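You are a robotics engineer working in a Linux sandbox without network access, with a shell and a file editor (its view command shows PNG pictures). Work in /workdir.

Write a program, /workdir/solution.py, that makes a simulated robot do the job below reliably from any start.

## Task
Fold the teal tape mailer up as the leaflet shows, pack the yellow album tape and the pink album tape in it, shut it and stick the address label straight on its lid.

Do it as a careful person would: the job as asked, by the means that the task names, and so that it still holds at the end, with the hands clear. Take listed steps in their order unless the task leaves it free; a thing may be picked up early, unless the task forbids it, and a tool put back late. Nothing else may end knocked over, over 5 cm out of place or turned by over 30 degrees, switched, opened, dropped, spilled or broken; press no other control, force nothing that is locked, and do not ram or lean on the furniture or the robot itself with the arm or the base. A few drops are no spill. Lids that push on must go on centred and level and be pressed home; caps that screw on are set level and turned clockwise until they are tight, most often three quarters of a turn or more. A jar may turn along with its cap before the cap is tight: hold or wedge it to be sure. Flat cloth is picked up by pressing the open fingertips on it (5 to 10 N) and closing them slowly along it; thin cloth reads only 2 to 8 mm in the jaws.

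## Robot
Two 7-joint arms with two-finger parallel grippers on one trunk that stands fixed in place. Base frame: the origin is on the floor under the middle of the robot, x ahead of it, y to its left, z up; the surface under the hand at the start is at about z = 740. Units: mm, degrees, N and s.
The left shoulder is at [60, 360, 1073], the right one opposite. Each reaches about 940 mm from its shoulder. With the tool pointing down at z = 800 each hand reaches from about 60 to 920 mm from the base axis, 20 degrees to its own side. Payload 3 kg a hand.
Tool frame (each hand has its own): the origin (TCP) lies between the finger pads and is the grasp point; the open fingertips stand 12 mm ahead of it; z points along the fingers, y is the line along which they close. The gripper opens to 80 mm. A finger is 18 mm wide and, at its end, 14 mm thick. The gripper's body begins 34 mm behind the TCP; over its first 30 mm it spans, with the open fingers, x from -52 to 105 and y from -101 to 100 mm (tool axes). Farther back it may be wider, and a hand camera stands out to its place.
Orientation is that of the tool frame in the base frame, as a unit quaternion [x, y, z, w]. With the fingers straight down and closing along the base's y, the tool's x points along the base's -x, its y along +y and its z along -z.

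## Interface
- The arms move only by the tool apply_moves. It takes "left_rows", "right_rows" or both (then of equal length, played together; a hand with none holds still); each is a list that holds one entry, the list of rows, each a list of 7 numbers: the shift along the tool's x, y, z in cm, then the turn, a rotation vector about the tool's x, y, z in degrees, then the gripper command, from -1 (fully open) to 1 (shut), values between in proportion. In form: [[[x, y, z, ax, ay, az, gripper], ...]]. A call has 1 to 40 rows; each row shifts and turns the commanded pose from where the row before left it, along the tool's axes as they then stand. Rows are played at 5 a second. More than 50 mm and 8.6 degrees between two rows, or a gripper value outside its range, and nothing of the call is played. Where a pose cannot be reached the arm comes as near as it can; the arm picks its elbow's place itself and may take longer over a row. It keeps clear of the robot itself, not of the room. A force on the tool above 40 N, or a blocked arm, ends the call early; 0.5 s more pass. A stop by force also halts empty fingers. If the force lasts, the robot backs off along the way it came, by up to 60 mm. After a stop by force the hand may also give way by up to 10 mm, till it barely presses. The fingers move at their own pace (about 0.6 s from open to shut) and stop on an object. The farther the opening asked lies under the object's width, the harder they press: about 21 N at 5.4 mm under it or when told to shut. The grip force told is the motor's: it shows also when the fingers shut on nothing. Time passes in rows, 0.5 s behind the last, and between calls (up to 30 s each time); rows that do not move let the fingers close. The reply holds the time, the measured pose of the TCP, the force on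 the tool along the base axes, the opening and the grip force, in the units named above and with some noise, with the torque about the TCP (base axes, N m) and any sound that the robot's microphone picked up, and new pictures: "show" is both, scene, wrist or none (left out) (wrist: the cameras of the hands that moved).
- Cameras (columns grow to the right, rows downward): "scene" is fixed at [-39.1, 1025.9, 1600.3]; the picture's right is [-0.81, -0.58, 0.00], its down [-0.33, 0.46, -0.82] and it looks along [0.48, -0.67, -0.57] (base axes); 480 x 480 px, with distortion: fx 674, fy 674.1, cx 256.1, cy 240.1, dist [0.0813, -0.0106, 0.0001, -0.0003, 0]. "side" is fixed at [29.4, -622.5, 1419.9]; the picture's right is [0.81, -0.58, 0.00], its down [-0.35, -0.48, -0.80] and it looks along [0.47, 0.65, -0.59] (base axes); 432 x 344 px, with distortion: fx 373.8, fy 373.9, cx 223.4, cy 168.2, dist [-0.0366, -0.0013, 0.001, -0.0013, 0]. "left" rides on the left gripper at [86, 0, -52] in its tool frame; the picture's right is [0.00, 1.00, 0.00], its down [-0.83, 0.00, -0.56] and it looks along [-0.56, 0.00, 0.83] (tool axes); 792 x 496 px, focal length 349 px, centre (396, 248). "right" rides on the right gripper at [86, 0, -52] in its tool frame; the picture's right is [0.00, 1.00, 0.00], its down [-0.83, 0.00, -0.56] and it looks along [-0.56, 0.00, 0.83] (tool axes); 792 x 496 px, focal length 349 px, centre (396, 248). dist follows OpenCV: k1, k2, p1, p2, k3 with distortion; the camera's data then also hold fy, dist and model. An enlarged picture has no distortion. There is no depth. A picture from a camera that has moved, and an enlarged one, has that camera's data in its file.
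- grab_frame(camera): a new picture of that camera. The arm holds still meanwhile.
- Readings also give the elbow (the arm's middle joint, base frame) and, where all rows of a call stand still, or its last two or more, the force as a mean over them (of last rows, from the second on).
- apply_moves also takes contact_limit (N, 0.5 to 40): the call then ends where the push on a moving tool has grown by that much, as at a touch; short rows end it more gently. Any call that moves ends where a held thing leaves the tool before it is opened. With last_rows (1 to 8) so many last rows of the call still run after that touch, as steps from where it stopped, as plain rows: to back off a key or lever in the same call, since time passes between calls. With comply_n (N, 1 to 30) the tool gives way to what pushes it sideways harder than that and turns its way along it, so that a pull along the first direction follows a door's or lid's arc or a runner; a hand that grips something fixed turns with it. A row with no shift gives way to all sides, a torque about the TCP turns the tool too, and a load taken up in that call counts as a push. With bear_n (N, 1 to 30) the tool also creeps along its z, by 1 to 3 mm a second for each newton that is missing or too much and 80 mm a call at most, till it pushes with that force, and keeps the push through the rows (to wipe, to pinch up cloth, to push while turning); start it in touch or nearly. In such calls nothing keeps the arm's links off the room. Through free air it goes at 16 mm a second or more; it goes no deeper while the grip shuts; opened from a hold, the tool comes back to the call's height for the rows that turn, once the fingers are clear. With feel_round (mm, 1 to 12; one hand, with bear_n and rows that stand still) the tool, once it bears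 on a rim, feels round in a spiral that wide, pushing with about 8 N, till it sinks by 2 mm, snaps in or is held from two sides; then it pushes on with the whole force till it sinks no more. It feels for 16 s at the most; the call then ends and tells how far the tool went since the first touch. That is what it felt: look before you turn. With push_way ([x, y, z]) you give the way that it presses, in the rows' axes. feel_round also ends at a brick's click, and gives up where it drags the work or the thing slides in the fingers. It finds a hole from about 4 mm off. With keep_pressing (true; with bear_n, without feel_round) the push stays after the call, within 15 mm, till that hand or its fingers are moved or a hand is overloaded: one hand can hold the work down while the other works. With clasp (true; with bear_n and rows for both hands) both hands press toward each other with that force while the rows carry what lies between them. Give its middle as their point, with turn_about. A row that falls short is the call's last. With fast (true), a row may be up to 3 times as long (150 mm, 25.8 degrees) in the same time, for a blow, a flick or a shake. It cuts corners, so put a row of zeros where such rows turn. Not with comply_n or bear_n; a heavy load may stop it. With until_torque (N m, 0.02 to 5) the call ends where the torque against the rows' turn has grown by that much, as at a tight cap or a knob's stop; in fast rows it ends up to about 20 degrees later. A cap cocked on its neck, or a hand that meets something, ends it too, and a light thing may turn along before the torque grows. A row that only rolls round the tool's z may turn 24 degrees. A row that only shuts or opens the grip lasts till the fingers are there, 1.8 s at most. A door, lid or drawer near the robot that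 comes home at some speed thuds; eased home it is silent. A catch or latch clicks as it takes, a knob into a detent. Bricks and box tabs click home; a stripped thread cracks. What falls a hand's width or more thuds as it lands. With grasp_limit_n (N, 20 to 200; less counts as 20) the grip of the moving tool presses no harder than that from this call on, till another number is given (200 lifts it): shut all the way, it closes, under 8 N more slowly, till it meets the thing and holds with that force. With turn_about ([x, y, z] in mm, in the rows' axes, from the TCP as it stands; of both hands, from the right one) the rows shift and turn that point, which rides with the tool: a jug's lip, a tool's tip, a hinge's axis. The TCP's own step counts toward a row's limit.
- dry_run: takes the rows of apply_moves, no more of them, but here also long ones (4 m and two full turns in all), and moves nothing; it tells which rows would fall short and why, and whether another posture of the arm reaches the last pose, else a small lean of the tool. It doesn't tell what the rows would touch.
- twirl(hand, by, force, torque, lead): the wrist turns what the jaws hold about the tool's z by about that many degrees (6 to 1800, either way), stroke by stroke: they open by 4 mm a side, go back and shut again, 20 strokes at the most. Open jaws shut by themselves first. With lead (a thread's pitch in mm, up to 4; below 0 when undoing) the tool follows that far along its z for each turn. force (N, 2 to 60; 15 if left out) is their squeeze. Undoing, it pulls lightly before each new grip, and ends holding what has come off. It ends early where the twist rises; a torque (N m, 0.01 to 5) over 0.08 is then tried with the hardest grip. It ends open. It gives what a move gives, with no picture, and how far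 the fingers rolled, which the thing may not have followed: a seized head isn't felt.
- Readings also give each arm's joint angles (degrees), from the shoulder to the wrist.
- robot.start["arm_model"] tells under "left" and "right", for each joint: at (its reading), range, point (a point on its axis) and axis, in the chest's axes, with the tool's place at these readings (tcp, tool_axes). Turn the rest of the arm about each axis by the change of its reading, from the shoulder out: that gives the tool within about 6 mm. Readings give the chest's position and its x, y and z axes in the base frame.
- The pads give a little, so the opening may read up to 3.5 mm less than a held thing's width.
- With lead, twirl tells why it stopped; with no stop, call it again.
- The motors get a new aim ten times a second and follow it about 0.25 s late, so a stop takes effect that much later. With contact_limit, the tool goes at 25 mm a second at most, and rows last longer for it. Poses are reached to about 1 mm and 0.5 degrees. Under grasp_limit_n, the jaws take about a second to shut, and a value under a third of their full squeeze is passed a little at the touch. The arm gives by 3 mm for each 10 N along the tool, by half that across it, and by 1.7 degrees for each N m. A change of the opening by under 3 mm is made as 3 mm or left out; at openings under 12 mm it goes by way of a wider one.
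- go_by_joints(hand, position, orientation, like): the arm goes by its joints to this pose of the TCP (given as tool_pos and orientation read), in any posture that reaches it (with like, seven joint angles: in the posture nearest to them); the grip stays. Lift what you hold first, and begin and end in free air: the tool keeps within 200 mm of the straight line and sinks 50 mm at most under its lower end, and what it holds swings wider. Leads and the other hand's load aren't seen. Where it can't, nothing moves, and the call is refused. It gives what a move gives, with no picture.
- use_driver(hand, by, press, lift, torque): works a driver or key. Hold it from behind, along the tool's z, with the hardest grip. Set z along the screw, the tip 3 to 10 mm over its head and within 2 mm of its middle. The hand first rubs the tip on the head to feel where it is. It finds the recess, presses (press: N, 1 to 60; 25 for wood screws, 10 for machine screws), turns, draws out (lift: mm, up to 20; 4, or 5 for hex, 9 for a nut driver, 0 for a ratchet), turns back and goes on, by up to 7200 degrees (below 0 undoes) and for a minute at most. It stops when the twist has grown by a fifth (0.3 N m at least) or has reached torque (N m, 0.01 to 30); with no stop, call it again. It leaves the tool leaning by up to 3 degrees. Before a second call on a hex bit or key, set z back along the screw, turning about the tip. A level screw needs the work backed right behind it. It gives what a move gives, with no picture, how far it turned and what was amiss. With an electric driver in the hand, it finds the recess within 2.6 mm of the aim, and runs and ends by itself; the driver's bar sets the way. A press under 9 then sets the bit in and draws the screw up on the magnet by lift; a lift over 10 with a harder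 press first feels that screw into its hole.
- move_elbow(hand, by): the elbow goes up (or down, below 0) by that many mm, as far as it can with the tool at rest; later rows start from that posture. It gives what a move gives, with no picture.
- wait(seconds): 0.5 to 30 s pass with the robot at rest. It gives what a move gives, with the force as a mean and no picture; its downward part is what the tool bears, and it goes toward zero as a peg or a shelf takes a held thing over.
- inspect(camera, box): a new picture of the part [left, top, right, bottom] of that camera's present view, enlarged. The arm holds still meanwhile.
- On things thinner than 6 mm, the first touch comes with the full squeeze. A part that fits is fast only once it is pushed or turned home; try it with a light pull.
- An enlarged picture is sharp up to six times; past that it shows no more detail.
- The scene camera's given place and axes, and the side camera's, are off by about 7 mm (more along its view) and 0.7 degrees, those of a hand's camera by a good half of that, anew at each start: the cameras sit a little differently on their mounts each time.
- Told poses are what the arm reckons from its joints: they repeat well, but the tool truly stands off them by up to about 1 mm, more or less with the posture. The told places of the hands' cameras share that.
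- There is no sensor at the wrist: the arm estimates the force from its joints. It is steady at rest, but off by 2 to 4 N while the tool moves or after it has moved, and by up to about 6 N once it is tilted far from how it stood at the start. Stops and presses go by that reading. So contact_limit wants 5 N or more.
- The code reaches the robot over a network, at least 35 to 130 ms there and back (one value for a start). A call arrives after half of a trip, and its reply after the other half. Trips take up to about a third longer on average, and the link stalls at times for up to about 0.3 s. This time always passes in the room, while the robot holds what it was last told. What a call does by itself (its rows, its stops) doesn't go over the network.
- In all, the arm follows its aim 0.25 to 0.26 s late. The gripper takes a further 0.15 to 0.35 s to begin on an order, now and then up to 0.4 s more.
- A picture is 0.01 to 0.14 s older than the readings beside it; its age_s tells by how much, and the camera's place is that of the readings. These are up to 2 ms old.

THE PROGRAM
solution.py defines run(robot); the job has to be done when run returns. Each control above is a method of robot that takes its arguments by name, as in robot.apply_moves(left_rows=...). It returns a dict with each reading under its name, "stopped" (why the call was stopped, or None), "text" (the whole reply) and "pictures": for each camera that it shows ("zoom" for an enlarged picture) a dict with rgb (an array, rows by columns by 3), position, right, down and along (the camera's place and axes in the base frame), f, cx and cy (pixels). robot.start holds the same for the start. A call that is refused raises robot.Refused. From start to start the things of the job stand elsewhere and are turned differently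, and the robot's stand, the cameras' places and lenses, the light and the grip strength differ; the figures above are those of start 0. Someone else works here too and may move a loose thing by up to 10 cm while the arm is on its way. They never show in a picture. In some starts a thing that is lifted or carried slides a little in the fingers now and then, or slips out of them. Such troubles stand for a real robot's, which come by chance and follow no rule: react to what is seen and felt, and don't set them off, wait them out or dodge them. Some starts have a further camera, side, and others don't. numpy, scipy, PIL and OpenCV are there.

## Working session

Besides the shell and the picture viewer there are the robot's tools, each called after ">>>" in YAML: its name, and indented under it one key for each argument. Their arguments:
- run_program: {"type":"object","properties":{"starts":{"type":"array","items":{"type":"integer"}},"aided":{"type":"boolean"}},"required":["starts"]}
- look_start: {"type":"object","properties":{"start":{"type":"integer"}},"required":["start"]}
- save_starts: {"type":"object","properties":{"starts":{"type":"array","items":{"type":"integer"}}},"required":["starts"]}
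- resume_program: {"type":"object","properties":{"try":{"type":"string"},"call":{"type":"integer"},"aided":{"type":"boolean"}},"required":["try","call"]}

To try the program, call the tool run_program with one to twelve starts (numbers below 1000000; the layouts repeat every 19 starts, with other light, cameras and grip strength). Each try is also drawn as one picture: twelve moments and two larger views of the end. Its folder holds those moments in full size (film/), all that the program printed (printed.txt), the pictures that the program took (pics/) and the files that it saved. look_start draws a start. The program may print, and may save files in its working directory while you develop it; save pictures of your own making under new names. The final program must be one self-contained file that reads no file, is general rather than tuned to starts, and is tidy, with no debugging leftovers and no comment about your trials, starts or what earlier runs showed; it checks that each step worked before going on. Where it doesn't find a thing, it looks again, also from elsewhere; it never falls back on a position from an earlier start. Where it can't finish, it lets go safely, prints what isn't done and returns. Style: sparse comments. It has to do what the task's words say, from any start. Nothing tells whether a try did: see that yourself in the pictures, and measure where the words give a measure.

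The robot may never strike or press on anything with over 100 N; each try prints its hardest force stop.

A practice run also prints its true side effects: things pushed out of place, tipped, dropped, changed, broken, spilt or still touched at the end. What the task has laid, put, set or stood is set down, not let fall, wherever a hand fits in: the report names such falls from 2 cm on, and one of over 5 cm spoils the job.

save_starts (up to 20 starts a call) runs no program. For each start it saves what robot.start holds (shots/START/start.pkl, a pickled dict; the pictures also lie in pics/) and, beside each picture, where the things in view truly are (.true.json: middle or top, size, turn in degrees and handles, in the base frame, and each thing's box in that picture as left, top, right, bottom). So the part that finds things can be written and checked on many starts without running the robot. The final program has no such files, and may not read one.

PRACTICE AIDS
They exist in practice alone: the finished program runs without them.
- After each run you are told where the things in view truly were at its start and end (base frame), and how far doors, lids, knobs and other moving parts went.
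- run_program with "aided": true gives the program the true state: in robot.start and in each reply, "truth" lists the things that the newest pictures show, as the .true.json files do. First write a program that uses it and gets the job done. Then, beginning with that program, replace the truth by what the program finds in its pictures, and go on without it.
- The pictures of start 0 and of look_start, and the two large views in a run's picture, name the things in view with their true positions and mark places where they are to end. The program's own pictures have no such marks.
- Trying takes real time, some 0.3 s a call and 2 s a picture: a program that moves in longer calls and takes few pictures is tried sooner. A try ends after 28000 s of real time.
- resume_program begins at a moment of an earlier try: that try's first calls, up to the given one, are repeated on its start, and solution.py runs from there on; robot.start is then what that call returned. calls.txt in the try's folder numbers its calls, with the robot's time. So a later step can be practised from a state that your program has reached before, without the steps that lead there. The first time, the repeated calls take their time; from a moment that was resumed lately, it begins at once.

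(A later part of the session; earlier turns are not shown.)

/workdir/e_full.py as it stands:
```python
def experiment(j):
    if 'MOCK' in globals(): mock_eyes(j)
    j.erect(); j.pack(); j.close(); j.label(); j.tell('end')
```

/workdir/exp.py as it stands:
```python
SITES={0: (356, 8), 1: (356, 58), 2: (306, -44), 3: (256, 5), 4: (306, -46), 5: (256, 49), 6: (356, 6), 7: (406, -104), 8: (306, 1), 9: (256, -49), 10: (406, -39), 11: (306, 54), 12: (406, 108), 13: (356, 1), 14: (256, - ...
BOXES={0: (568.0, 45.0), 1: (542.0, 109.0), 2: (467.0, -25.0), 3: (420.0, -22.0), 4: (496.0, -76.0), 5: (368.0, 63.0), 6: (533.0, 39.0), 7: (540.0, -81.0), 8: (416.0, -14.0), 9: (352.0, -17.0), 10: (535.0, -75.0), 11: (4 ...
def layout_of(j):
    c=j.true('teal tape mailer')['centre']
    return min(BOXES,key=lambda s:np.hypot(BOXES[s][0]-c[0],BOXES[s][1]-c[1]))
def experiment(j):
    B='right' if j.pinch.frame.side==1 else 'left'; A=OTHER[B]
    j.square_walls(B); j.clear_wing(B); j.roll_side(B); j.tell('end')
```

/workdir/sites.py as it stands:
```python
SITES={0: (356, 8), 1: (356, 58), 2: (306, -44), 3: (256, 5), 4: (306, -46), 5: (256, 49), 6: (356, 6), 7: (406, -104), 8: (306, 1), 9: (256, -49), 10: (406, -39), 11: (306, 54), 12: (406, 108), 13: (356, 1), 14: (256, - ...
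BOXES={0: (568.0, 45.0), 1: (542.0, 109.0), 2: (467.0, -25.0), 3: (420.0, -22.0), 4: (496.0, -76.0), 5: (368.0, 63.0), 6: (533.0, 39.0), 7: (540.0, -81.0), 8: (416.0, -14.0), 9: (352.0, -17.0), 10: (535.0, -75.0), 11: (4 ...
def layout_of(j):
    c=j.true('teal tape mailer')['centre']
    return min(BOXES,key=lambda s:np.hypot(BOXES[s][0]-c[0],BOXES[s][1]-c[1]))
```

```bash
cd /workdir; sed -n 255,575p p_job.py
```

```text
        if self.arms.elbow_is_up(other):
            self.park(**{other: []})
        self.tell('handed', hand)  #D

    # ---- ears and side walls

    def push_ear(self, f, end, angle, M, r=30, wall=90):
        """The waypoint that holds an ear of the front (end 1) or back wall (end -1) folded in by angle."""
        up, inward, side = f.dir(-end * cos(wall), 0, sin(wall)), f.dir(end * sin(wall), 0, cos(wall)), f.dir(0, 1, 0)
        along, push = side * cos(angle) + inward * sin(angle), inward * cos(angle) - side * sin(angle)
        return poke(f.at(-end * 56.5, 84, 1.4) + 38 * up + r * along - 1.4 * push, push, M, speed=70)

    def fold_back_ear(self, hand):
        f = self.box.of(hand)
        M, N = f.tool(0, 0, 20), f.tool(50, -15, 35)

        def outer(u, v, z, w=80, **how):
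            return tip(f.at(u, v, z) - (w / 2 + 7) * across(N, f.dir(1, 1, 0)), N, w, **how)

        self.go({hand: [f.tip(25, 115, 140, f.tool(50, 0, 30), 80), outer(55, 143, 72), outer(102, 143, 66), outer(104, 130, 46, speed=100),
                        outer(100, 130, 32, speed=100)]})
        self.tell('be', hand)  #D
        self.go({hand: [outer(72, 130, 32, speed=70), outer(52, 127, 32, speed=70), outer(36, 120, 33, 70, speed=70),
                        outer(26, 110, 34, 60, speed=70)]})
        self.tell('be1', hand)  #D
        self.go({hand: [outer(26, 130, 45, 60), outer(22, 145, 85, 60), f.tip(35, 155, 85, f.tool(0, -10), 0),
                        f.tip(44, 150, 44, f.tool(0, -10), speed=120)]
                 + [self.push_ear(f, -1, angle, f.tool(0, lean, out), wall=wall)
                    for angle, lean, out, wall in ((45, -12, 4, 80), (90, -12, 14, 82), (140, -10, 20, 78))]})
        self.tell('be140', hand)  #D
        self.wait(3)
        self.go({hand: [f.tip(10, 85, 45, M, speed=120), f.tip(0, 110, 90, M)]})
        self.tell('bef', hand)  #D

    def fold_front_ear(self, hand, most):
        f = self.box.of(hand)
        M = f.tool(0, 0, 20)
        self.go({hand: [f.tip(-82, 122, 100, f.tool(10, 6, 8), 0), f.tip(-80, 119, 42, f.tool(10, 6, 8), speed=120)]
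                 + [self.push_ear(f, 1, angle, f.tool(0, back, out), 35) for angle, back, out in ((10, 6, 8), (45, 3, 12), (90, 0, 20))]
                 + [self.push_ear(f, 1, most, M)]})
        self.tell('fe', hand)  #D
        self.wait(3)
        self.go({hand: [f.tip(-15, 85, 45, M, speed=120), f.tip(0, 110, 90, M)]})
        self.tell('fef', hand)  #D

    def raise_side(self, hand, tilt, sag, most):
        """The other hand tips the box back so that a finger gets under the side flap and can fold it up."""
        f, other, pinch = self.box.of(hand), OTHER[hand], self.pinch
        normal = f.dir(sin(tilt), 0, cos(tilt))
        start = f.at(56.5 - 108.5 * cos(tilt), 88, 1.4 + 108.5 * sin(tilt))

        def under(angle, out, deep=18, **how):
            M = f.tool(25, tilt - 49, out)
            p = start + 96 * (f.dir(0, cos(angle), 0) + sin(angle) * normal)
            push = f.dir(0, -sin(angle), 0) + cos(angle) * normal
            push -= M[:, 2] * (push @ M[:, 2])
            push /= np.linalg.norm(push)
            return poke(p + deep * M[:, 2] - 2 * push, push, M, **how)

        def tipped(t):
            return pinch.at(t, t - sag * min(1, (t + 20) / 55), dz=-2 * (t == 0), speed=70)

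        self.go({hand: [f.tip(-20, 160, 160, f.tool(20, 0, -5), 0), under(-5, -10, -40)], other: [tipped(t) for t in (17, 35, tilt)]})
        self.tell('tilt', hand, other)  #D
        self.go({hand: [under(-5, -10, -15), under(-5, -10, speed=80)] + [under(angle, out, speed=70) for angle, out in
                        ((10, -8), (25, 0), (45, 8), (65, 15), (80, 18), (88, 18), most)]})
        self.tell('l100', hand)  #D
        self.wait(2)
        self.go({hand: [under(70, 15), under(45, 8), under(40, 8, -20), f.tip(-20, 195, 160, f.tool(10))]})
        self.go({other: [tipped(t) for t in (35, 17, 3, 0)]})
        self.tell('flat', hand, other)  #D

    def square_walls(self, hand):
        """Stands the back wall upright; the holding hand then rests on its ear and keeps it so."""
        f, other = self.box.of(hand), OTHER[hand]
        M = f.tool(0)

        def behind(angle, r=203, **how):
            return f.tip(65.5 + r * cos(angle), 30, 1.4 + r * sin(angle), M, 0, **how)

        self.go({hand: [f.tip(0, 120, 260, M, 0), behind(65, 275), behind(50, 240), behind(50)]
                 + [behind(angle, speed=150) for angle in (60, 70, 80, 90)] + [behind(95, speed=100)],
                 other: [self.pinch.at(lean=-8, speed=50)]})
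        self.tell('u97', hand, other)  #D
        self.go({other: [self.pinch.at(lean=lean, speed=10, rest=2) for lean in (0, 4, 7)]})
        self.tell('lean7', other)  #D
        self.go({hand: [behind(85), behind(80, 260), f.tip(0, 150, 260, f.tool(30))]})
        self.tell('square', other)  #D

    def on_wing(self, hand, angle, up=0, w=None, **how):
        f = self.box.of(hand)
        M = rot(Z, f.side * angle) @ f.tool(90, 0, 25)
        return tip(f.at(56.5 - 36 * sin(angle), 77.5 + 36 * cos(angle), 126) - up * M[:, 2], M, w, **how)

    def beside_wing(self, hand):
        f = self.box.of(hand)
        return f.tip(0, 150, 220, f.tool(80, 0, 15), 20)

    def pinch_wing(self, hand):
        f = self.box.of(hand)
        self.go({hand: [self.beside_wing(hand), f.tip(45, 130, 185, f.tool(90, -8, 20), 44), self.on_wing(hand, 0, 36),
                        self.on_wing(hand, 0, speed=100), jaws(0, rest=4)]})
        self.tell('wpinch', hand)  #D
        self.expect_grip(hand, 1.5, 5, 'the wing')

    def clear_wing(self, hand):
        """Flexes the lid's wing back a little, or the side flap would catch its edge."""
        f = self.box.of(hand)
        self.pinch_wing(hand)
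        self.go({hand: [self.on_wing(hand, -12), self.on_wing(hand, -23, rest=5), self.on_wing(hand, -8), jaws(24, rest=2),
                        self.on_wing(hand, -8, 50, speed=120), self.beside_wing(hand), f.tip(0, 200, 150, f.tool(0, 0, 10), 0)]})
        self.tell('zzwing', hand)  #D

    def roll_side(self, hand):
        """Rolls the side flap up, over the ears and down inside."""
        f = self.box.of(hand)

        def inner(v, z, w, out=10, **how):
            M = f.tool(0, 0, out)
            return tip(f.at(-np.clip(z / 10 - 2, 0, 8), v, z) + (w / 2 + 7) * across(M, f.dir(0, 1, 0)), M, w, **how)

        self.go({hand: [inner(200, 110, 0, 0), inner(192, 76, 0, 0), inner(169, 88, 0, 5, speed=80), inner(150, 101, 14, speed=60),
                        inner(132, 109, 25, speed=60), inner(114, 113, 36, speed=50, rest=1), inner(98, 114, 36, speed=40)]})
        self.tell('r90', hand)  #D
        self.go({hand: [inner(*c, speed=35, rest=1) for c in ((86, 108, 36), (77, 96, 36), (63, 85, 36), (52, 68, 36, 8),
                                                              (47, 47, 39, 4), (50, 36, 36, 0), (52, 23, 36, -5))]})
        self.tell('hooked', hand)  #D
        self.mark('hooked' + hand)  #D
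        self.lock_side(hand)

    def lock_side(self, hand):
        """A rolling squeeze brings the tabs into the mouths of their slots; the palm then presses them home."""
        f, other = self.box.of(hand), OTHER[hand]

        def astride(v, out, z=24, w=None, speed=10, rest=0):
            return f.tip(0, v, z, f.tool(0, 0, out), w, speed=speed, rest=rest)

        self.arms.heard = ''
        for presses in ((12, 9), (12, 9, 6.5), (9, 6.5), (9, 6.5, 4.5)):
            self.go({hand: [astride(79, -5, w=0, speed=25, rest=3), astride(82, -3), astride(83, 0, rest=2), astride(84, 6, rest=2)]})
            self.tell('sq', hand)  #D
            self.go({hand: [astride(85, 0, rest=3)], other: [self.pinch.at(dz=-1, speed=10)]})
            self.tell('sq0', hand)  #D
            if self.arms.width(hand) < 11:
                self.go({hand: [astride(85, -4, rest=1), astride(85, -8, rest=2)]})
                self.tell('sq8', hand)  #D
                self.go({hand: [jaws(14, rest=2), astride(95, -2, rest=2)]})
                for z in presses:
                    self.go({hand: [astride(95, -2, z, rest=3)]})
                    self.tell('press', hand)  #D
                    if 'MOCK' in globals(): self.arms.heard = 'click click'  #D
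                    if self.arms.heard.count('click') >= 2:
                        self.go({hand: [astride(86, 0, 21, 20, 20), astride(85, 0, 90, speed=80)]})
                        return
            self.go({hand: [astride(83, 0, w=22, speed=20), astride(80, -5, speed=20)]})
        raise Failed(f'the tabs of the {hand} wall are not home')

    def erect(self):
        self.park(left=[], right=[])
        self.set_room(self.find('the mat', self.spot_mat, 0.42))
        self.park(left=[], right=[])
        A, B = self.attempt(self.take_front_wall)
        self.slide(B, self.site())
        self.mark('slid')  #D
        self.crease_back_wall(A, B)
        self.mark('turned')  #D
        self.slide(B, self.site(A))
        self.fold_back_ear(A)
        self.hand_over(A, 23, 69, 22, -10)
        self.mark('handed')  #D
        self.slide(A, self.site(B))
        self.fold_back_ear(B)
        self.fold_front_ear(B, 150)
        self.raise_side(B, 44, 25, (100, 20))
        self.mark('raised')  #D
        self.square_walls(B)
        self.clear_wing(B)
        self.roll_side(B)
        self.mark('first')  #D
        self.hand_over(B, 40, 56, 25, -3)
        self.slide(B, self.site(A))
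        self.fold_front_ear(A, 155)
        self.raise_side(A, 39, 6, (94, 16))
        self.pinch.lean = -1
        self.go({B: [self.pinch.at(lean=-1, dz=-2, speed=20)]})
        self.mark('raised2')  #D
        self.roll_side(A)
        a, b = self.box.of(A), self.box.of(B)
        self.park(**{A: [a.tip(0, 130, 180, a.tool(0, 15))]})
        self.slide(B, self.packing_site())
        b = self.box.of(B)
        if 'MOCK' in globals(): mock_lid(self)  #D
        self.park(**{B: self.off_wall(B, 40) + [b.tip(-62, 90, 130, b.tool(70, 5, 10)), b.tip(-50, 150, 200, b.tool(30, 15))]})
        self.tell('tray')  #D
        self.mark('tray')  #D

    # ---- tapes

    def spot_tapes(self, view, places, reach, turn):
        """The rack's frame, from the tops of the tapes that still stand in it."""
        tops = Shape(colour, *[TAPE_TOP + v * Y for v in self.slots])
        fits = [scan([view], tops, place, reach, 2, np.arange(-turn, turn + 1, 1.5)) for place in places]
        return settle([view], tops, max(fits, key=lambda found: found[1])[0])

    def spot_rack(self, views):
        if self.rack is None:
            near, reach, turns = Frame((self.edge + 170, self.lane - 380, TABLE), 0), (150, 220), (0, 90)
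        else:
            near, reach, turns = self.rack, 112, (0,)
            seen, share = settle(views[-1:], HOLDER, near)
            if share > 0.55 and seen.apart(near) < 7:
                return near, 1
        holder, _ = scan(views[-1:], HOLDER, near, reach, 8, range(-42, 43, 6))
        return self.spot_tapes(views[-1], [Frame(holder.origin, holder.yaw + turn) for turn in turns], 14, 9)

    def gate(self, u=15):
        """The waypoint beside the box by which the right hand goes to and from the holder."""
        b = self.box.of('right')
        return b.tip(min(u, self.edge + 190 - b.origin[0]), 170, 170, b.tool(80), speed=150)

    def next_slot(self, view):
        """The yellow tape's slot while it is there, told by the colour of the inner face that is best in view."""
        v, along = max(self.slots, key=lambda v: abs(v - self.rack.local(view.eye())[1])), range(-40, 41, 8)
        pink = view.mean(rosy, self.rack, along, [v - 8.5 * np.sign(v)], range(35, 71, 7)) - view.mean(rosy, self.rack, along, [v], [78])
        return -v if pink > 0.07 and -v in self.slots else v

    def take_tape(self):
        """Lifts a standing tape out of the holder by its faces."""
        hand = 'right'
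        self.rack = self.find('the holder with the tapes', self.spot_rack, 0.7)
        M = BASE.of(hand).tool((self.rack.yaw + 200) % 180 - 20)

        def above(v):
            p = self.rack.at(0, v, 150)
            return tip(p - X * np.clip(p[0] - self.edge - 170, 0, 35), M, speed=150)

        self.go({hand: self.arms.travel(hand, jaws(45), self.gate(), above(np.mean(self.slots)))})
        view, = self.look(hand)
        seen, share = self.spot_tapes(view, [self.rack], (4, 6), 1.5)
        floor = min(view.mean(wood, self.rack, [u], np.arange(-8, 9, 4) - np.mean(self.slots) / 3, [8]) for u in (-48, 48))
        self.seen(f'close tapes {floor:.2f}', seen, share)  #D
        if share < 0.55 or floor < 0.5:
            raise Failed('the tapes have been moved')
        self.rack = seen = Frame(seen.at(seen.local(self.rack.origin)[0], 0, 0), seen.yaw)
        v = self.next_slot(view)
        self.go({hand: [above(v), seen.tip(0, v, 97, M, speed=100, rest=1), seen.tip(0, v, 64, M, speed=60), jaws(0, rest=4)]})
        self.tell('tape', hand)  #D
        self.expect_grip(hand, 13, 19, 'the tape')
        self.slots, self.carrying = [other for other in self.slots if other != v], hand
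        self.go({hand: [seen.tip(0, v, 95, M, speed=60), above(v)]})
        self.expect_grip(hand, 13, 19, 'the tape')

    def spot_change(self, before):
        """Where a tape has turned up since the earlier view; None if there is no such place."""
        view, = self.look('right')
        view.before = before
        between = Frame((self.rack.origin + self.box.origin) / 2, 0)
        place, score = max((scan([view], Shape(colour, shape.parts[0]), between, (150, 300), 6, range(0, 180, 6))
                            for shape in (STANDING, LYING)), key=lambda found: found[1])
        self.seen('change', place, score)  #D
        return place if score > 0.3 else None

    def sight_tape(self, near):
        """The shape, origin and axes of the tape that stands or lies near this place."""
        views = self.look('right')
        x, y, _ = np.minimum(near.origin, self.gate()[0] + (10, 20, 0))
        for camera in (80, 30):
            self.go({'right': self.arms.travel('right', BASE.tip(x, y, 200, BASE.of('right').tool(camera), 80))})
            views += self.look('right')
            found = []
            for shape in (STANDING, LYING):
                frame, _ = scan(views, shape, near, 40, 4, range(0, 180, 5))
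                for reaches, give in (((5, 3), (30, 30, 0.5, 0.3, 0.3, 10)), ((12, 8, 5, 3), (30, 30, 8, 12, 12, 10))):
                    shift, share = fit(views, shape, frame.origin, frame.axes, reaches, give)
                    found.append((share - 0.01 * give[2] - (shift[2] < -8), shape, frame.at(*shift[:3]), frame.axes @ rot(shift[3:], 1)))
                    self.seen(f'loose {shape is LYING} {shift.round(0)}', frame, share)  #D
            share, *tape = max(found, key=lambda tape: tape[0])
            if share > 0.68:
                return tape
        raise Failed('the fallen tape is not to be seen')

    def room_for(self, waypoint):
        """How far the right hand keeps from the mailer, its lid and the other tape at this waypoint."""
        p, M = waypoint[:2]
        hand = p + np.r_[block((-22, 22), range(-100, 101, 20), (-35, -90)), block((-52, 70, 105), (-20, 20), [-36])] @ M.T
        things = [(self.box, (0, 0, 0), (58, 90, 63)), (self.box, (66, 0, 0), (10, 129, 228))]
        things += [(self.rack, (0, v, 0), (55, 9, 78)) for v in self.slots]
        return min((abs(frame.local(hand) - middle) - size).max(1).min() for frame, middle, size in things)

    def retrieve(self, near):
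        """Picks a fallen tape up again: by its faces if it stands, else by its edges."""
        hand = 'right'
        shape, origin, axes = self.sight_tape(near)
        grips = [tip(origin + axes @ place, axes @ rot(Z, turn) @ DOWN, 80 if shape is LYING else 45) for turn in (0, 180)
                 for place in ([(-38, 0, 4), (38, 0, 4)] if shape is LYING else [(0, 0, 56)])]
        for p, M, w, *_ in sorted(grips, key=lambda grip: -min(self.room_for(grip), 25) + 5 * grip[1][1, 0]):
            over = p - 35 * M[:, 2]
            way = [to(over + Z * (TABLE + z - over[2]), M, w, 150, rest=1) for z in (180, max(105, over[2] - TABLE))] + [to(over), to(p)]
            if not self.arms.shortfall(hand, way):
                break
        else:
            raise Failed('the tape is out of reach')
        self.go({hand: way[:2]})
        self.go({hand: way[2:]}, contact_limit=12)
        self.go({hand: [jaws(0, rest=4)]})
        self.tell('picked', hand)  #D
        self.expect_grip(hand, *((66, 74) if shape is LYING else (13, 19)), 'the tape')
        self.carrying = hand
        self.go({hand: [to(over, speed=60), to(way[0][0], speed=100)]})
        if shape is LYING:
            self.pass_tape(np.sign((p - origin) @ M[:, 0]))

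    def pass_tape(self, end):
        """The right hand has the tape by its edges near one end; the left hand takes it from there by its faces."""
        f, g = self.box.of('right'), self.box.of('left')
        M, N = f.tool(0, 0, 45), g.tool(0, 0, 45)
        mine = self.box.at(-20 - 27 * end, 0, 230)
        yours = mine - 54 * end * M[:, 0] - 4.5 * M[:, 2] - 21 * N[:, 2]
        self.go({'right': self.arms.travel('right', self.gate(-40), f.tip(-40, 100, 230, f.tool(40, 0, 20), speed=150), tip(mine, M, speed=150)),
                 'left': self.arms.travel('left', tip(yours - 70 * N[:, 2], N, 76))})
        self.expect_grip('right', 66, 74, 'the tape')
```

```bash
cd /workdir; cat dev.py; cat mock.py; cat keep.sh sum.sh tr.sh
```

```text
# ---- dev shim
import pickle, base64
LOG=[];SNAPS=[]
class Counted:
    def __init__(s, r, n=0):
        s.r=r; s.n=n; s.start=r.start; s.Refused=r.Refused; s.truth=r.start.get('truth',[]); s.known={t['name']:t for t in s.truth}
    def __getattr__(s, k):
        f=getattr(s.r,k)
        def g(**kw):
            o=f(**kw); s.n+=1
            if isinstance(o,dict) and 'left_joint angles' in o: LOG.append((k,kw,{q:v for q,v in o.items() if q not in('pictures','truth')}))
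            if isinstance(o,dict) and o.get('truth'): s.truth=o['truth']; s.known.update({t['name']:t for t in s.truth})
            return o
        return g
ABBR={'front wall':'fw','back wall':'bw','lid':'lid','tuck flap':'tuck'}
def _tr(self):
    o=[]; head=[]
    for t in self.robot.truth:
        n=t['name'].replace('teal tape mailer','').strip()
        if 'now' in t:
            v=t['now']; k=ABBR.get(n) or ''.join(w[0] for w in n.split())
            if abs(v)>=1.5 and (abs(v-90)>=1.5 or k in('lid','tuck','llw','rlw') or k not in self.done90): o.append(f"{k}={v:.0f}")
            if k=='bw' and getattr(self,'fine',0): o.append(f'BW={v:.1f}')
            if abs(v-90)<1.5: self.done90.add(k)
            else: self.done90.discard(k)
        elif n=='' and self.box is not None:
            c=self.box.local(t['centre']); head=[f"box({c[0]:.0f},{c[1]:.0f},{c[2]:.0f}) y{t['yaw']+90-self.box.yaw:.0f} t{t['tilt']}"]
        elif ('album' in n or n=='address label') and self.box is not None and 'centre' in t:
            c=self.box.local(t['centre'])
            if np.hypot(c[0],c[1])<150: o.append(f"~{n[0].upper()}({c[0]:.0f},{c[1]:.0f},{c[2]:.0f})y{t['yaw']-self.box.yaw:.0f}t{t['tilt']}")
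    A={t['name'][17:]:t['now'] for t in self.robot.truth if 'now' in t}
    for h in SIDE:
        if all(h+k in A for k in(' outer wall',' wall top',' inner wall')):
            a=np.cumsum([A[h+k] for k in(' outer wall',' wall top',' inner wall')])
            if a[2]>240 and getattr(self,'locking',None)==h: head.append(f"tab({88+vec(61.5,6.5,62)@cos(a):.1f},{1.4+vec(61.5,6.5,62)@sin(a):.1f})o{a[0]:.1f}")
    return ' '.join(head+sorted(o))
def _tell(self,tag,*hands):
    if not hasattr(self,'done90'): self.done90=set()
    self.locking=hands[0] if hands and tag[:2] in('ho','sq','pr','lk') else None
    self.fine=tag[:2]=='zz' or tag in('u97','lean7','square','r90','hooked','sq0')
    a=self.arms; r=a.last; f=self.box or Frame((0,0,740),0); o=[]
    for h in hands:
        p,M=a.pose(h); q=f.local(p+M@vec(0,0,12)); F=f.axes.T@a.force(h)
        o.append(f"{h[0].upper()}({q[0]:.0f},{q[1]:.0f},{q[2]:.1f}) F({F[0]:.0f},{F[1]:.0f},{F[2]:.0f}) w{a.width(h)}")
    snd=[l for l in r['text'].split('\n') if any(k in l for k in('sound','click','thud'))]
    with open('trace.txt','a') as fh: print(f"{tag} #{self.robot.n} t{r['clock']:.0f}",*o,_tr(self),*snd,file=fh)
    if tag in('fail','end'): print(tag,f"t{r['clock']:.0f}",*o,_tr(self))
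def _true(self,name): return self.robot.known.get(name)
def _tframe(self,name,add=90):
    t=_true(self,name); return Frame((*t['centre'][:2],740),t['yaw']+add)
def _mark(self,name):
    import cloudless
def _enc(v):
    if type(v).__module__ in('builtins','numpy'):
        return {k:_enc(x) for k,x in v.items()} if type(v) is dict else [_enc(x) for x in v] if type(v) is list else v
    return {'__cls':type(v).__name__,'d':{k:_enc(x) for k,x in v.__dict__.items() if k not in('robot','arms')}}
def _dec(v,j):
    if type(v) is dict and '__cls' in v:
        o=object.__new__(globals()[v['__cls']]); o.__dict__.update({k:_dec(x,j) for k,x in v['d'].items()})
        if v['__cls']=='Eyes': o.robot=j.robot
        return o
    return {k:_dec(x,j) for k,x in v.items()} if type(v) is dict else [_dec(x,j) for x in v] if type(v) is list else v
def _mark(self,name):
    st={k:_enc(v) for k,v in self.__dict__.items() if k not in('robot','arms','go','wait')}
    pickle.dump(dict(n=self.robot.n,aim=self.arms.aim,goal=self.arms.goal,st=st,known=self.robot.known),open(f'ck_{name}.pkl','wb'))
    with open('trace.txt','a') as fh: print(f'[ck {name} #{self.robot.n}]',file=fh)
_look0=Job.look
def _look(self,*cams):
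    if 'MOCK' in globals(): return [None]*len(cams)
    out=[]
    for c in cams:
        out+=_look0(self,c)
        SNAPS.append(dict(n=self.robot.n,cam=c,known=dict(self.robot.known),truth=self.robot.truth,box=self.box and (self.box.origin,self.box.yaw),pose=self.arms.pose(c),w=self.arms.width(c),mount=self.mounts[c].copy(),skew=self.skew,line=__import__('sys')._getframe(1).f_code.co_name))
    return out
def _seen(self,what,f,share):
    o=f'  > {what} {share:.2f}'
    if f is not None:
        o+=f' ({f.origin[0]:.0f},{f.origin[1]:.0f},{f.yaw:.0f})'; K=self.robot.known; T=None
        if K and 'mailer' in what: T=self.tframe('teal tape mailer')
        if K and 'label' in what and 'address label' in K: T=self.tframe('address label')
        if K and 'tapes' in what and len(self.slots)==2 and 'pink album tape' in K and 'yellow album tape' in K:
            y,p=(self.tframe(c+' album tape',0) for c in('yellow','pink')); T=Frame((y.origin+p.origin)/2,y.yaw)
        if T: d=T.local(f.origin); o+=f' err({d[0]:.1f},{d[1]:.1f},{(f.yaw-T.yaw+90)%180-90:.1f})'
    if 'MOCK' not in globals():
        with open('trace.txt','a') as fh: print(o,file=fh)
Job.look=_look; Job.seen=_seen; Job.snap=_look
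def _note(self,lines,stop):
    o=[re.sub(r'out of reach, approached as far as the arm can: ','short ',t)[:170] for t in lines if 'out of reach' in t]+([stop[:90]] if stop else [])
    if o and 'MOCK' not in globals():
        with open('trace.txt','a') as fh: print('  !',self.robot.n,*o,file=fh)
Arms.note=_note
Arms.force=lambda self,hand: np.array(self.last.get(hand + '_mean force', self.last[hand + '_force']), float)
Job.tell=_tell; Job.true=_true; Job.tframe=_tframe; Job.mark=_mark
def begin(robot):
    ck=pickle.loads(base64.b64decode(CK)) if CK else None
    robot.start.setdefault('pictures',{})
    j=Job(Counted(robot,ck['n'] if ck else 0))
    if ck:
        j.arms.aim={h:(*a,ck['gap'][h]) for h,a in ck['aim'].items()} if 'gap' in ck else ck['aim']
        j.arms.goal=dict(j.arms.aim)
        j.robot.known={**ck['known'],**j.robot.known}
        for k,v in ck['st'].items(): setattr(j,k,_dec(v,j))
    return j
def run(robot):
    j=begin(robot)
    try: experiment(j)
    except Failed as e:
        print('FAILED',e); j.tell('fail','left','right')
        with suppress(Failed): j.let_go()
    if 'MOCK' not in globals(): pickle.dump(LOG,open('log.pkl','wb')); pickle.dump(SNAPS,open('snaps.pkl','wb'))
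def mock_lid(j):
    f=j.box
    MOCK.extra['lid']=np.array([f.at(u,v,z) for u in(55,58) for v,z in((-77,62),(77,62),(-129,105),(129,105),(-129,148),(129,148),(-73,228),(73,228))])
def mock_took(j):
    del MOCK.O['yellow a' if 'yellow a' in MOCK.O else 'pink alb']
def mock_eyes(j):
    G=globals(); MOCK.free=True
    def rack():
        y,p=(j.tframe(c+' album tape',0) for c in('yellow','pink')); return Frame((y.origin+p.origin)/2,y.yaw)
    def find(self,what,search,least):
        if os.environ.get('AGAIN'):
            for place in ((445, 185, 325, 25, 20), (415, 285, 325, -20, 20)): self.look_from(*place)
            self.tell('again')
        if what=='the mat': e,l=SITES[MOCK.layout]; return Frame((e+4,l+617,740),0)
        if what=='the flat mailer': self.look_from(470,140,290,110,0); self.tell('P2'); return j.tframe('teal tape mailer')
        if what=='the mailer': return self.box
        if what=='the label': return j.tframe('address label')
        return rack() if 'tapes' in what else self.label_place()
    class V:
        def mean(s,f,fr,us,vs,zs): return vs[0]/100 if f is rosy else f is wood
    Job.has_filled=lambda s,b:True; Job.next_slot=lambda s,v:s.slots[0]
    Job.find=find; Job.spot_tapes=lambda s,*a:(rack(),1); Job.spot_mat=lambda s,v:(None,0); Job.look=lambda s,*h:[V() for _ in h]; Job.calibrate=lambda s,v,f:(f,1)
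    G['settle']=G['locate']=lambda v,s,f,*a,**k:(f,1); G['fit']=lambda *a,**k:(np.zeros(6),1)
import os
import pickle,sys,numpy as np
from geo import *
from lay import things,R2
from mk import source
import os
GAIN=float(os.environ.get('GAIN',3))
PICK={0:(776,-370),6:(776,-370),7:(826,-470),10:(826,-420),11:(726,-320),12:(826,-270),13:(776,-370),16:(676,-320),18:(776,-370)}
MAIL={1:(786,435,-90),2:(711,331,-90),7:(797,268,-86),10:(808,342,-90),11:(726,430,-91),12:(796,485,-90),14:(696,285,-90),16:(672,430,-87),17:(715,430,-90)}
def world(s):
    T=things(s)
    if s in PICK: T['pickup leaflet']=dict(name='pickup leaflet',centre=[*PICK[s],873],yaw=90)
    if s in MAIL: T['mailer leaflet']=dict(name='mailer leaflet',centre=[*MAIL[s][:2],873],yaw=MAIL[s][2])
    return T
def obstacles(s):
    T=world(s);O={}
    def put(n,P,t):
        P=np.array(P,float);O[n]=np.c_[P[:,:2]@R2(t['yaw']).T+t['centre'][:2],P[:,2]]
    for n,t in T.items():
        if 'leaflet' in n:
            k=1
            put(n[:6],[(a,k*b,z) for a in(-210,210) for b,z in((-96,740),(-90,740),(70,1005),(96,1005))],t)
            put(n[:4]+'sup',[(a,k*b,z) for a in(-162,162) for b,z in((-96,740),(96,740),(50,960))],t)
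        elif n in('label feeder','tape holder') or 'album' in n:
            a,c=t['size'][:2]
            if t['tilt']==90: c=t['size'][2]
            put(n[:8],boxp((-a/2,a/2),(-c/2,c/2),t['foot_top_z']),t)
    if 'label fe' not in O:
        t=T['address label']; put('label fe',boxp((-60,60),(-20,98),(740,815)),t)
    px,py=T['pickup leaflet']['centre'][:2]
    O['tubes']=boxp((px-320,px-155),(py-280,py-110),(740,838))
    O['stand']=boxp((-100,165),(-450,450),(600,762))
    return O,T
def follow(K,q,p,M,g=3,m0=17):
    for it in range(8):
        x,N,P,A=K.fk(q);e=np.r_[(p-x)/300,R.from_matrix(M@N.T).as_rotvec()]
        if it and np.linalg.norm(e)<3e-4: break
        J=np.r_[np.cross(A,x-P).T/300,A.T];lo,hi=q-K.rng[:,0],K.rng[:,1]-q
        z=g*(np.maximum(0,1-lo/m0)-np.maximum(0,1-hi/m0))*(it==0)
        w=np.where((np.minimum(lo,hi)<1e-6)&(it>0),.02,1);Jw=J*w
        Ji=w[:,None]*Jw.T@np.linalg.inv(Jw@Jw.T+1e-5*np.eye(6))
        d=np.degrees(Ji@e)+z-Ji@J@z
        q=np.clip(q+d*min(1,20/(np.abs(d).max()+1e-9)),K.rng[:,0],K.rng[:,1])
    return q,np.linalg.norm(e)
class Mock:
    Refused=Exception
    def __init__(s,layout,every=2):
        s.start=pickle.load(open(f'/workdir/shots/{layout}/start.pkl','rb'));s.O,s.T=obstacles(layout);s.start['truth']=list(s.T.values())
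        s.K={h:Kin(h,s.start) for h in('left','right')};s.q={h:k.at.copy() for h,k in s.K.items()};s.w={h:80 for h in s.K}
        s.cmd={h:(np.array(s.start[h+'_tool_pos']),R.from_quat(s.start[h+'_orientation']).as_matrix()) for h in s.K}
        s.t=0;s.log=[];s.every=every;s.tag='';s.extra={};s.layout=layout
    def reply(s):
        r=dict(stopped=None,text='',clock=s.t,truth=s.start['truth'],pictures={})
        for h in s.K:
            p,M=s.cmd[h];r.update({h+'_tool_pos':p,h+'_orientation':R.from_matrix(M).as_quat(),h+'_width':max(s.w[h],2.8),h+'_force':[0,0,0],h+'_joint angles':s.q[h]})
        return r
    def apply_moves(s,**k):
        rows={h:k[h+'_rows'][0] for h in s.K if h+'_rows' in k};n=len(next(iter(rows.values())));worst={}
        def note(key,v,what):
            if v<worst.get(key,(1e9,))[0]: worst[key]=(v,what)
        A={h:arm(s.K[h],s.q[h],s.w[h]) for h in s.K}
        for i in range(n):
            for h,rr in rows.items():
                p,M=s.cmd[h];r=np.array(rr[i]);s.w[h]=40*(1-r[6]);K=s.K[h];q=s.q[h]
                if not r[:6].any(): continue
                for part in(.5,1):
                    s.cmd[h]=(p+M@r[:3]*10*part,M@R.from_rotvec(r[3:6]*part,degrees=True).as_matrix());q,e=follow(K,q,*s.cmd[h],g=GAIN)
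                if e>4e-3:
                    note('reach'+h[0].upper(),-e*300,'');q2,e2=K.ik(*s.cmd[h],np.r_[-50,70,72,135,-85,55,s.q[h][6]],80)
                    if e2<e and e>.03: q=q2
                s.q[h]=q
                d=np.linalg.norm(s.cmd[h][0]-210*s.cmd[h][1][:,2]-K.P[0]*[1,1,0]-[0,0,1073]);note('near'+h[0].upper(),d-276,'')
                m=np.minimum(s.q[h]-s.K[h].rng[:,0],s.K[h].rng[:,1]-s.q[h]);note(h[0].upper(),m.min()*3,f'j{m.argmin()+1}')
            if i%s.every==0 or i==n-1:
                for h in rows:
                    A[h]=arm(s.K[h],s.q[h],s.w[h])
                    for o,P in {**s.O,**s.extra}.items():
                        c=closest({n_:v for n_,v in A[h].items() if not(n_[0]=='f' and o in('yellow a','pink alb','label fe') and s.free)},{o:P},30)
                        if len(c)>1: note(h[0].upper()+':'+o,c[0],c[1])
                    z=min((v[:,2].min()-740,n_) for n_,v in A[h].items() if n_[0]!='f');note('table'+h[0].upper(),z[0],z[1])
                c=closest(A['left'],A['right'],40)
                if len(c)>1: note('arms',c[0],c[1]+'-'+c[2])
        s.t+=n/5+.6;s.log.append((s.tag,worst));return s.reply()
    free=False
    def go_by_joints(s,hand,position,orientation,like):
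        K=s.K[hand];M=R.from_quat(orientation).as_matrix();q,e=K.ik(np.array(position),M,like,200);worst={}
        if e>2e-3: s.log.append(('',{'joints':(-e*300,hand)}))
        if np.abs(q-s.q[hand]).max()>25:
            o='left' if hand=='right' else 'right';B=arm(s.K[o],s.q[o],s.w[o])
            for t in np.linspace(.1,.9,7):
                A=arm(K,s.q[hand]+t*(q-s.q[hand]),s.w[hand])
                for n,c in [(n,closest(A,{n:P},30)) for n,P in s.O.items()]+[('arms',closest(A,B,40))]:
                    if len(c)>1 and c[0]<worst.get('J'+hand[0]+':'+n,(1e9,))[0]: worst['J'+hand[0]+':'+n]=(c[0],c[1])
            s.log.append(('',worst))
        s.q[hand]=q;s.cmd[hand]=(np.array(position),M);s.t+=4
        return s.reply()
    def dry_run(s,**k):
        r=s.reply();r['text']='fall short' if os.environ.get('SWING') and len(next(iter(k.values()))[0])==7 else '';return r
    def move_elbow(s,hand,by): s.q[hand]=lower(s.K[hand],s.q[hand],by);s.t+=2;return s.reply()
    def wait(s,seconds): s.t+=seconds;return s.reply()
    def __getattr__(s,k): return lambda **kw:s.reply()
def go(layout,src,lim=12):
    g={};exec(src,g);m=Mock(layout);seen={}
    def tell(self,tag,*h):
        seen[tag]=seen.get(tag,0)+1; tag+="'"*(seen[tag]-1)
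        if os.environ.get('JL') and h: print(tag,*[x[0].upper()+str(m.q[x].round().astype(int).tolist()).replace(' ','') for x in h])
        if tag.startswith('skew'): m.log.append(('skew',{tag[4:]:(0,'')}))
        m.log[:]=[(t or tag,w) for t,w in m.log]
    g['Job'].tell=tell;g['Job'].mark=lambda *a:None;g['print']=lambda *a,**k:None;g['MOCK']=m
    g['run'](m);out={}
    for t,w in m.log:
        for k,(v,what) in w.items():
            if v<lim and v<out.get((t,k),(1e9,))[0]: out[t,k]=(v,what)
    return layout,m.t,out
if __name__=='__main__':
    from multiprocessing import Pool
    import os
    src=source(sys.argv[1])+os.environ.get('SET','')
    L=[int(a) for a in sys.argv[2:]] or range(19);A={};lim=float(os.environ.get('LIM',8));only=os.environ.get('ONLY','').split()
    with Pool(2) as p:
        for l,t,out in p.starmap(go,[(l,src,lim) for l in L]):
            for (tag,k),(v,what) in out.items():
                if not only or tag.strip("'") in only: A.setdefault(tag,{}).setdefault((k,what),[]).append(f'{l}:{v:.0f}' if v else str(l))
    for tag,d in A.items():
        print((tag+' | '+'; '.join(f"{k.replace(' ','')} {w} [{' '.join(v) if len(v)<9 else str(len(v))+'x '+v[0]}]" for (k,w),v in d.items()))[:330])
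#!/bin/bash
for d in runs/$1_*; do n=$(basename $d); mkdir -p data/$n; cp -r $d/pics/* data/$n/ 2>/dev/null; cp $d/known.pkl $d/snaps.pkl data/$n/ 2>/dev/null; done
#!/bin/bash
for d in runs/$1_*; do echo "== ${d#runs/} L$(( ${d##*start} % 19 )) $(grep -c '^press' $d/trace.txt)pr $(grep -c '^sq0' $d/trace.txt)sq $(grep '^c68' $d/trace.txt | cut -d' ' -f2 | tr '\n' ' ')"; grep -E '^  !|^again|^fail|moved|> change' $d/trace.txt | grep -v 'changed by as much' | sed 's/stopped in //; s/ #[0-9]* t[0-9]*//' | cut -c1-${2:-130}; done
#!/bin/bash
sed 's/ #[0-9]* t[0-9]*//; s/heard: //' runs/$1_*$2/trace.txt | cut -c1-${3:-170}
```

```bash
cd /workdir; cat sites.py e_full.py > exp.py; time ONLY="wpinch zzwing square u97 r90" LIM=20 python3 mock.py exp.py; cat geo.py | head -60; sed -n 575,600p p_job.py
```

```text
wpinch'' | tableR cam [19x 0:20]
wpinch | R:pickup body [11x 2:8]
zzwing | R:pickup body [11x 2]; R:picksup cam [15]
wpinch' | R:pickup body [3:15 5:12 9:13 16:14]
r90' | nearR  [15:13]
import numpy as np,itertools
from scipy.optimize import nnls
from kin import *
def boxp(x,y,z): return np.array(list(itertools.product(x,y,z)),float)
def cyl(a,b,r,n=12):
    a,b=np.array(a,float),np.array(b,float);d=(b-a)/np.linalg.norm(b-a);e=np.cross(d,[.3,.5,.8]);e/=np.linalg.norm(e);f=np.cross(d,e)
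    t=np.arange(n)*2*np.pi/n;c=r*(np.cos(t)[:,None]*e+np.sin(t)[:,None]*f);return np.r_[a+c,b+c]
def dist(A,B):
    D=(A[:,None]-B[None]).reshape(-1,3);big=1e4
    w,_=nnls(np.r_[D.T,np.full((1,len(D)),big)],np.array([0,0,0,big]));return np.linalg.norm(D.T@w/w.sum())
def hand(w):
    o={}
    for s,n in((1,'f+'),(-1,'f-')):
        o[n]=boxp((-9,9),(s*w/2,s*(w/2+14)),(12,-5.3))
        o[n+'u']=np.r_[boxp((-9,9),(s*w/2,s*(w/2+14)),(-5.3,)),boxp((-10,10),(s*w/2,s*(w/2+26.5)),(-23,-35))]
    o['body']=np.r_[boxp((-19,19),(-101,100),(-35,)),boxp((-22,22),(-103,100),(-60,-95)),boxp((-31,31),(-30,30),(-60,-100))]
    o['cam']=boxp((70,105),(-18,18),(-36,-70))
    o['blk']=boxp((-52,-20),(-23,23),(-38,-83))
    o['brk']=boxp((20,90),(-10,10),(-62,-75))
    o['l7']=cyl((0,0,-100),(0,0,-160),44)
    return o
def place(o,p,M): return {k:p+v@M.T for k,v in o.items()}
def arm(K,q,w,sgn=None):
    sgn=sgn or (-1 if K.P[0,1]>0 else 1)
    x,M,P,A=K.fk(q);o=place(hand(w),x,M)
    y=A[5]*sgn;z=P[5]-P[3];a=A[4]*np.sign(A[4]@z)
    t=-M[:,2];c7=x+t*210
    o['l6a']=cyl(c7-t*50,c7+t*82,46);o['l6b']=cyl(P[5]-y*44,P[5]+y*56,48)
    o['l6']=np.r_[o.pop('l6a'),o.pop('l6b')]
    o['l5p']=np.r_[cyl(P[5]+y*55,P[5]+y*125,50),cyl(P[5]-a*140+y*50,P[5]-a*140+y*100,25)]
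    o['l5']=cyl(P[5]-a*170,P[5]-a*330,56)
    return o
def closest(a,b,lim=120):
    best=(1e9,)
    for i,A in a.items():
        for k,B in b.items():
            gap=np.linalg.norm(np.maximum(0,np.maximum(A.min(0)-B.max(0),B.min(0)-A.max(0))))
            if gap<min(best[0],lim): best=min(best,(round(dist(A,B),1),i,k))
    return best
        self.expect_grip('right', 66, 74, 'the tape')
        self.go({'left': [tip(yours, N, speed=60, rest=1), jaws(0, rest=5)]})
        self.tell('passed', 'left', 'right')  #D
        self.expect_grip('left', 13, 35, 'the tape')
        self.carrying = 'left'
        self.park(right=[jaws(80, rest=3), tip(mine - 70 * M[:, 2], M, speed=80)])

    def lay_tape(self, floor, foot, lean):
        """Lowers the tape into the box foot first and lets it lie back."""
        hand = self.carrying
        b = self.box.of(hand)
        near = b.tip(-20, 70, 170, b.tool(90, -28), speed=150)

        def over(d, low=0, **how):
            return self.box.tip(foot + (8.5 + low) * cos(lean) - (56 + d) * sin(lean), 0,
                                floor + (8.5 + low) * sin(lean) + (56 + d) * cos(lean), self.box.of(hand).tool(90, -lean), **how)

        self.go({hand: self.arms.travel(hand, *[self.gate()] * (hand == 'right'), near, over(110, speed=150))})
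        self.follow_box(self.look(*SIDE))
        self.expect_grip(hand, 13, 19, 'the tape')
        self.go({hand: [over(110, speed=100), over(18, speed=120, rest=1)]})
        self.go({hand: [over(1, speed=25, rest=1)]}, contact_limit=10)
        self.tell('in', hand)  #D
        self.expect_grip(hand, 13, 19, 'the tape')
        self.carrying = None
        self.park(**{hand: [jaws(26), over(1, 3, speed=20, rest=2), over(25, 3, speed=25), over(110), near]})
real	0m57.488s
user	1m46.311s
sys	0m0.114s
```

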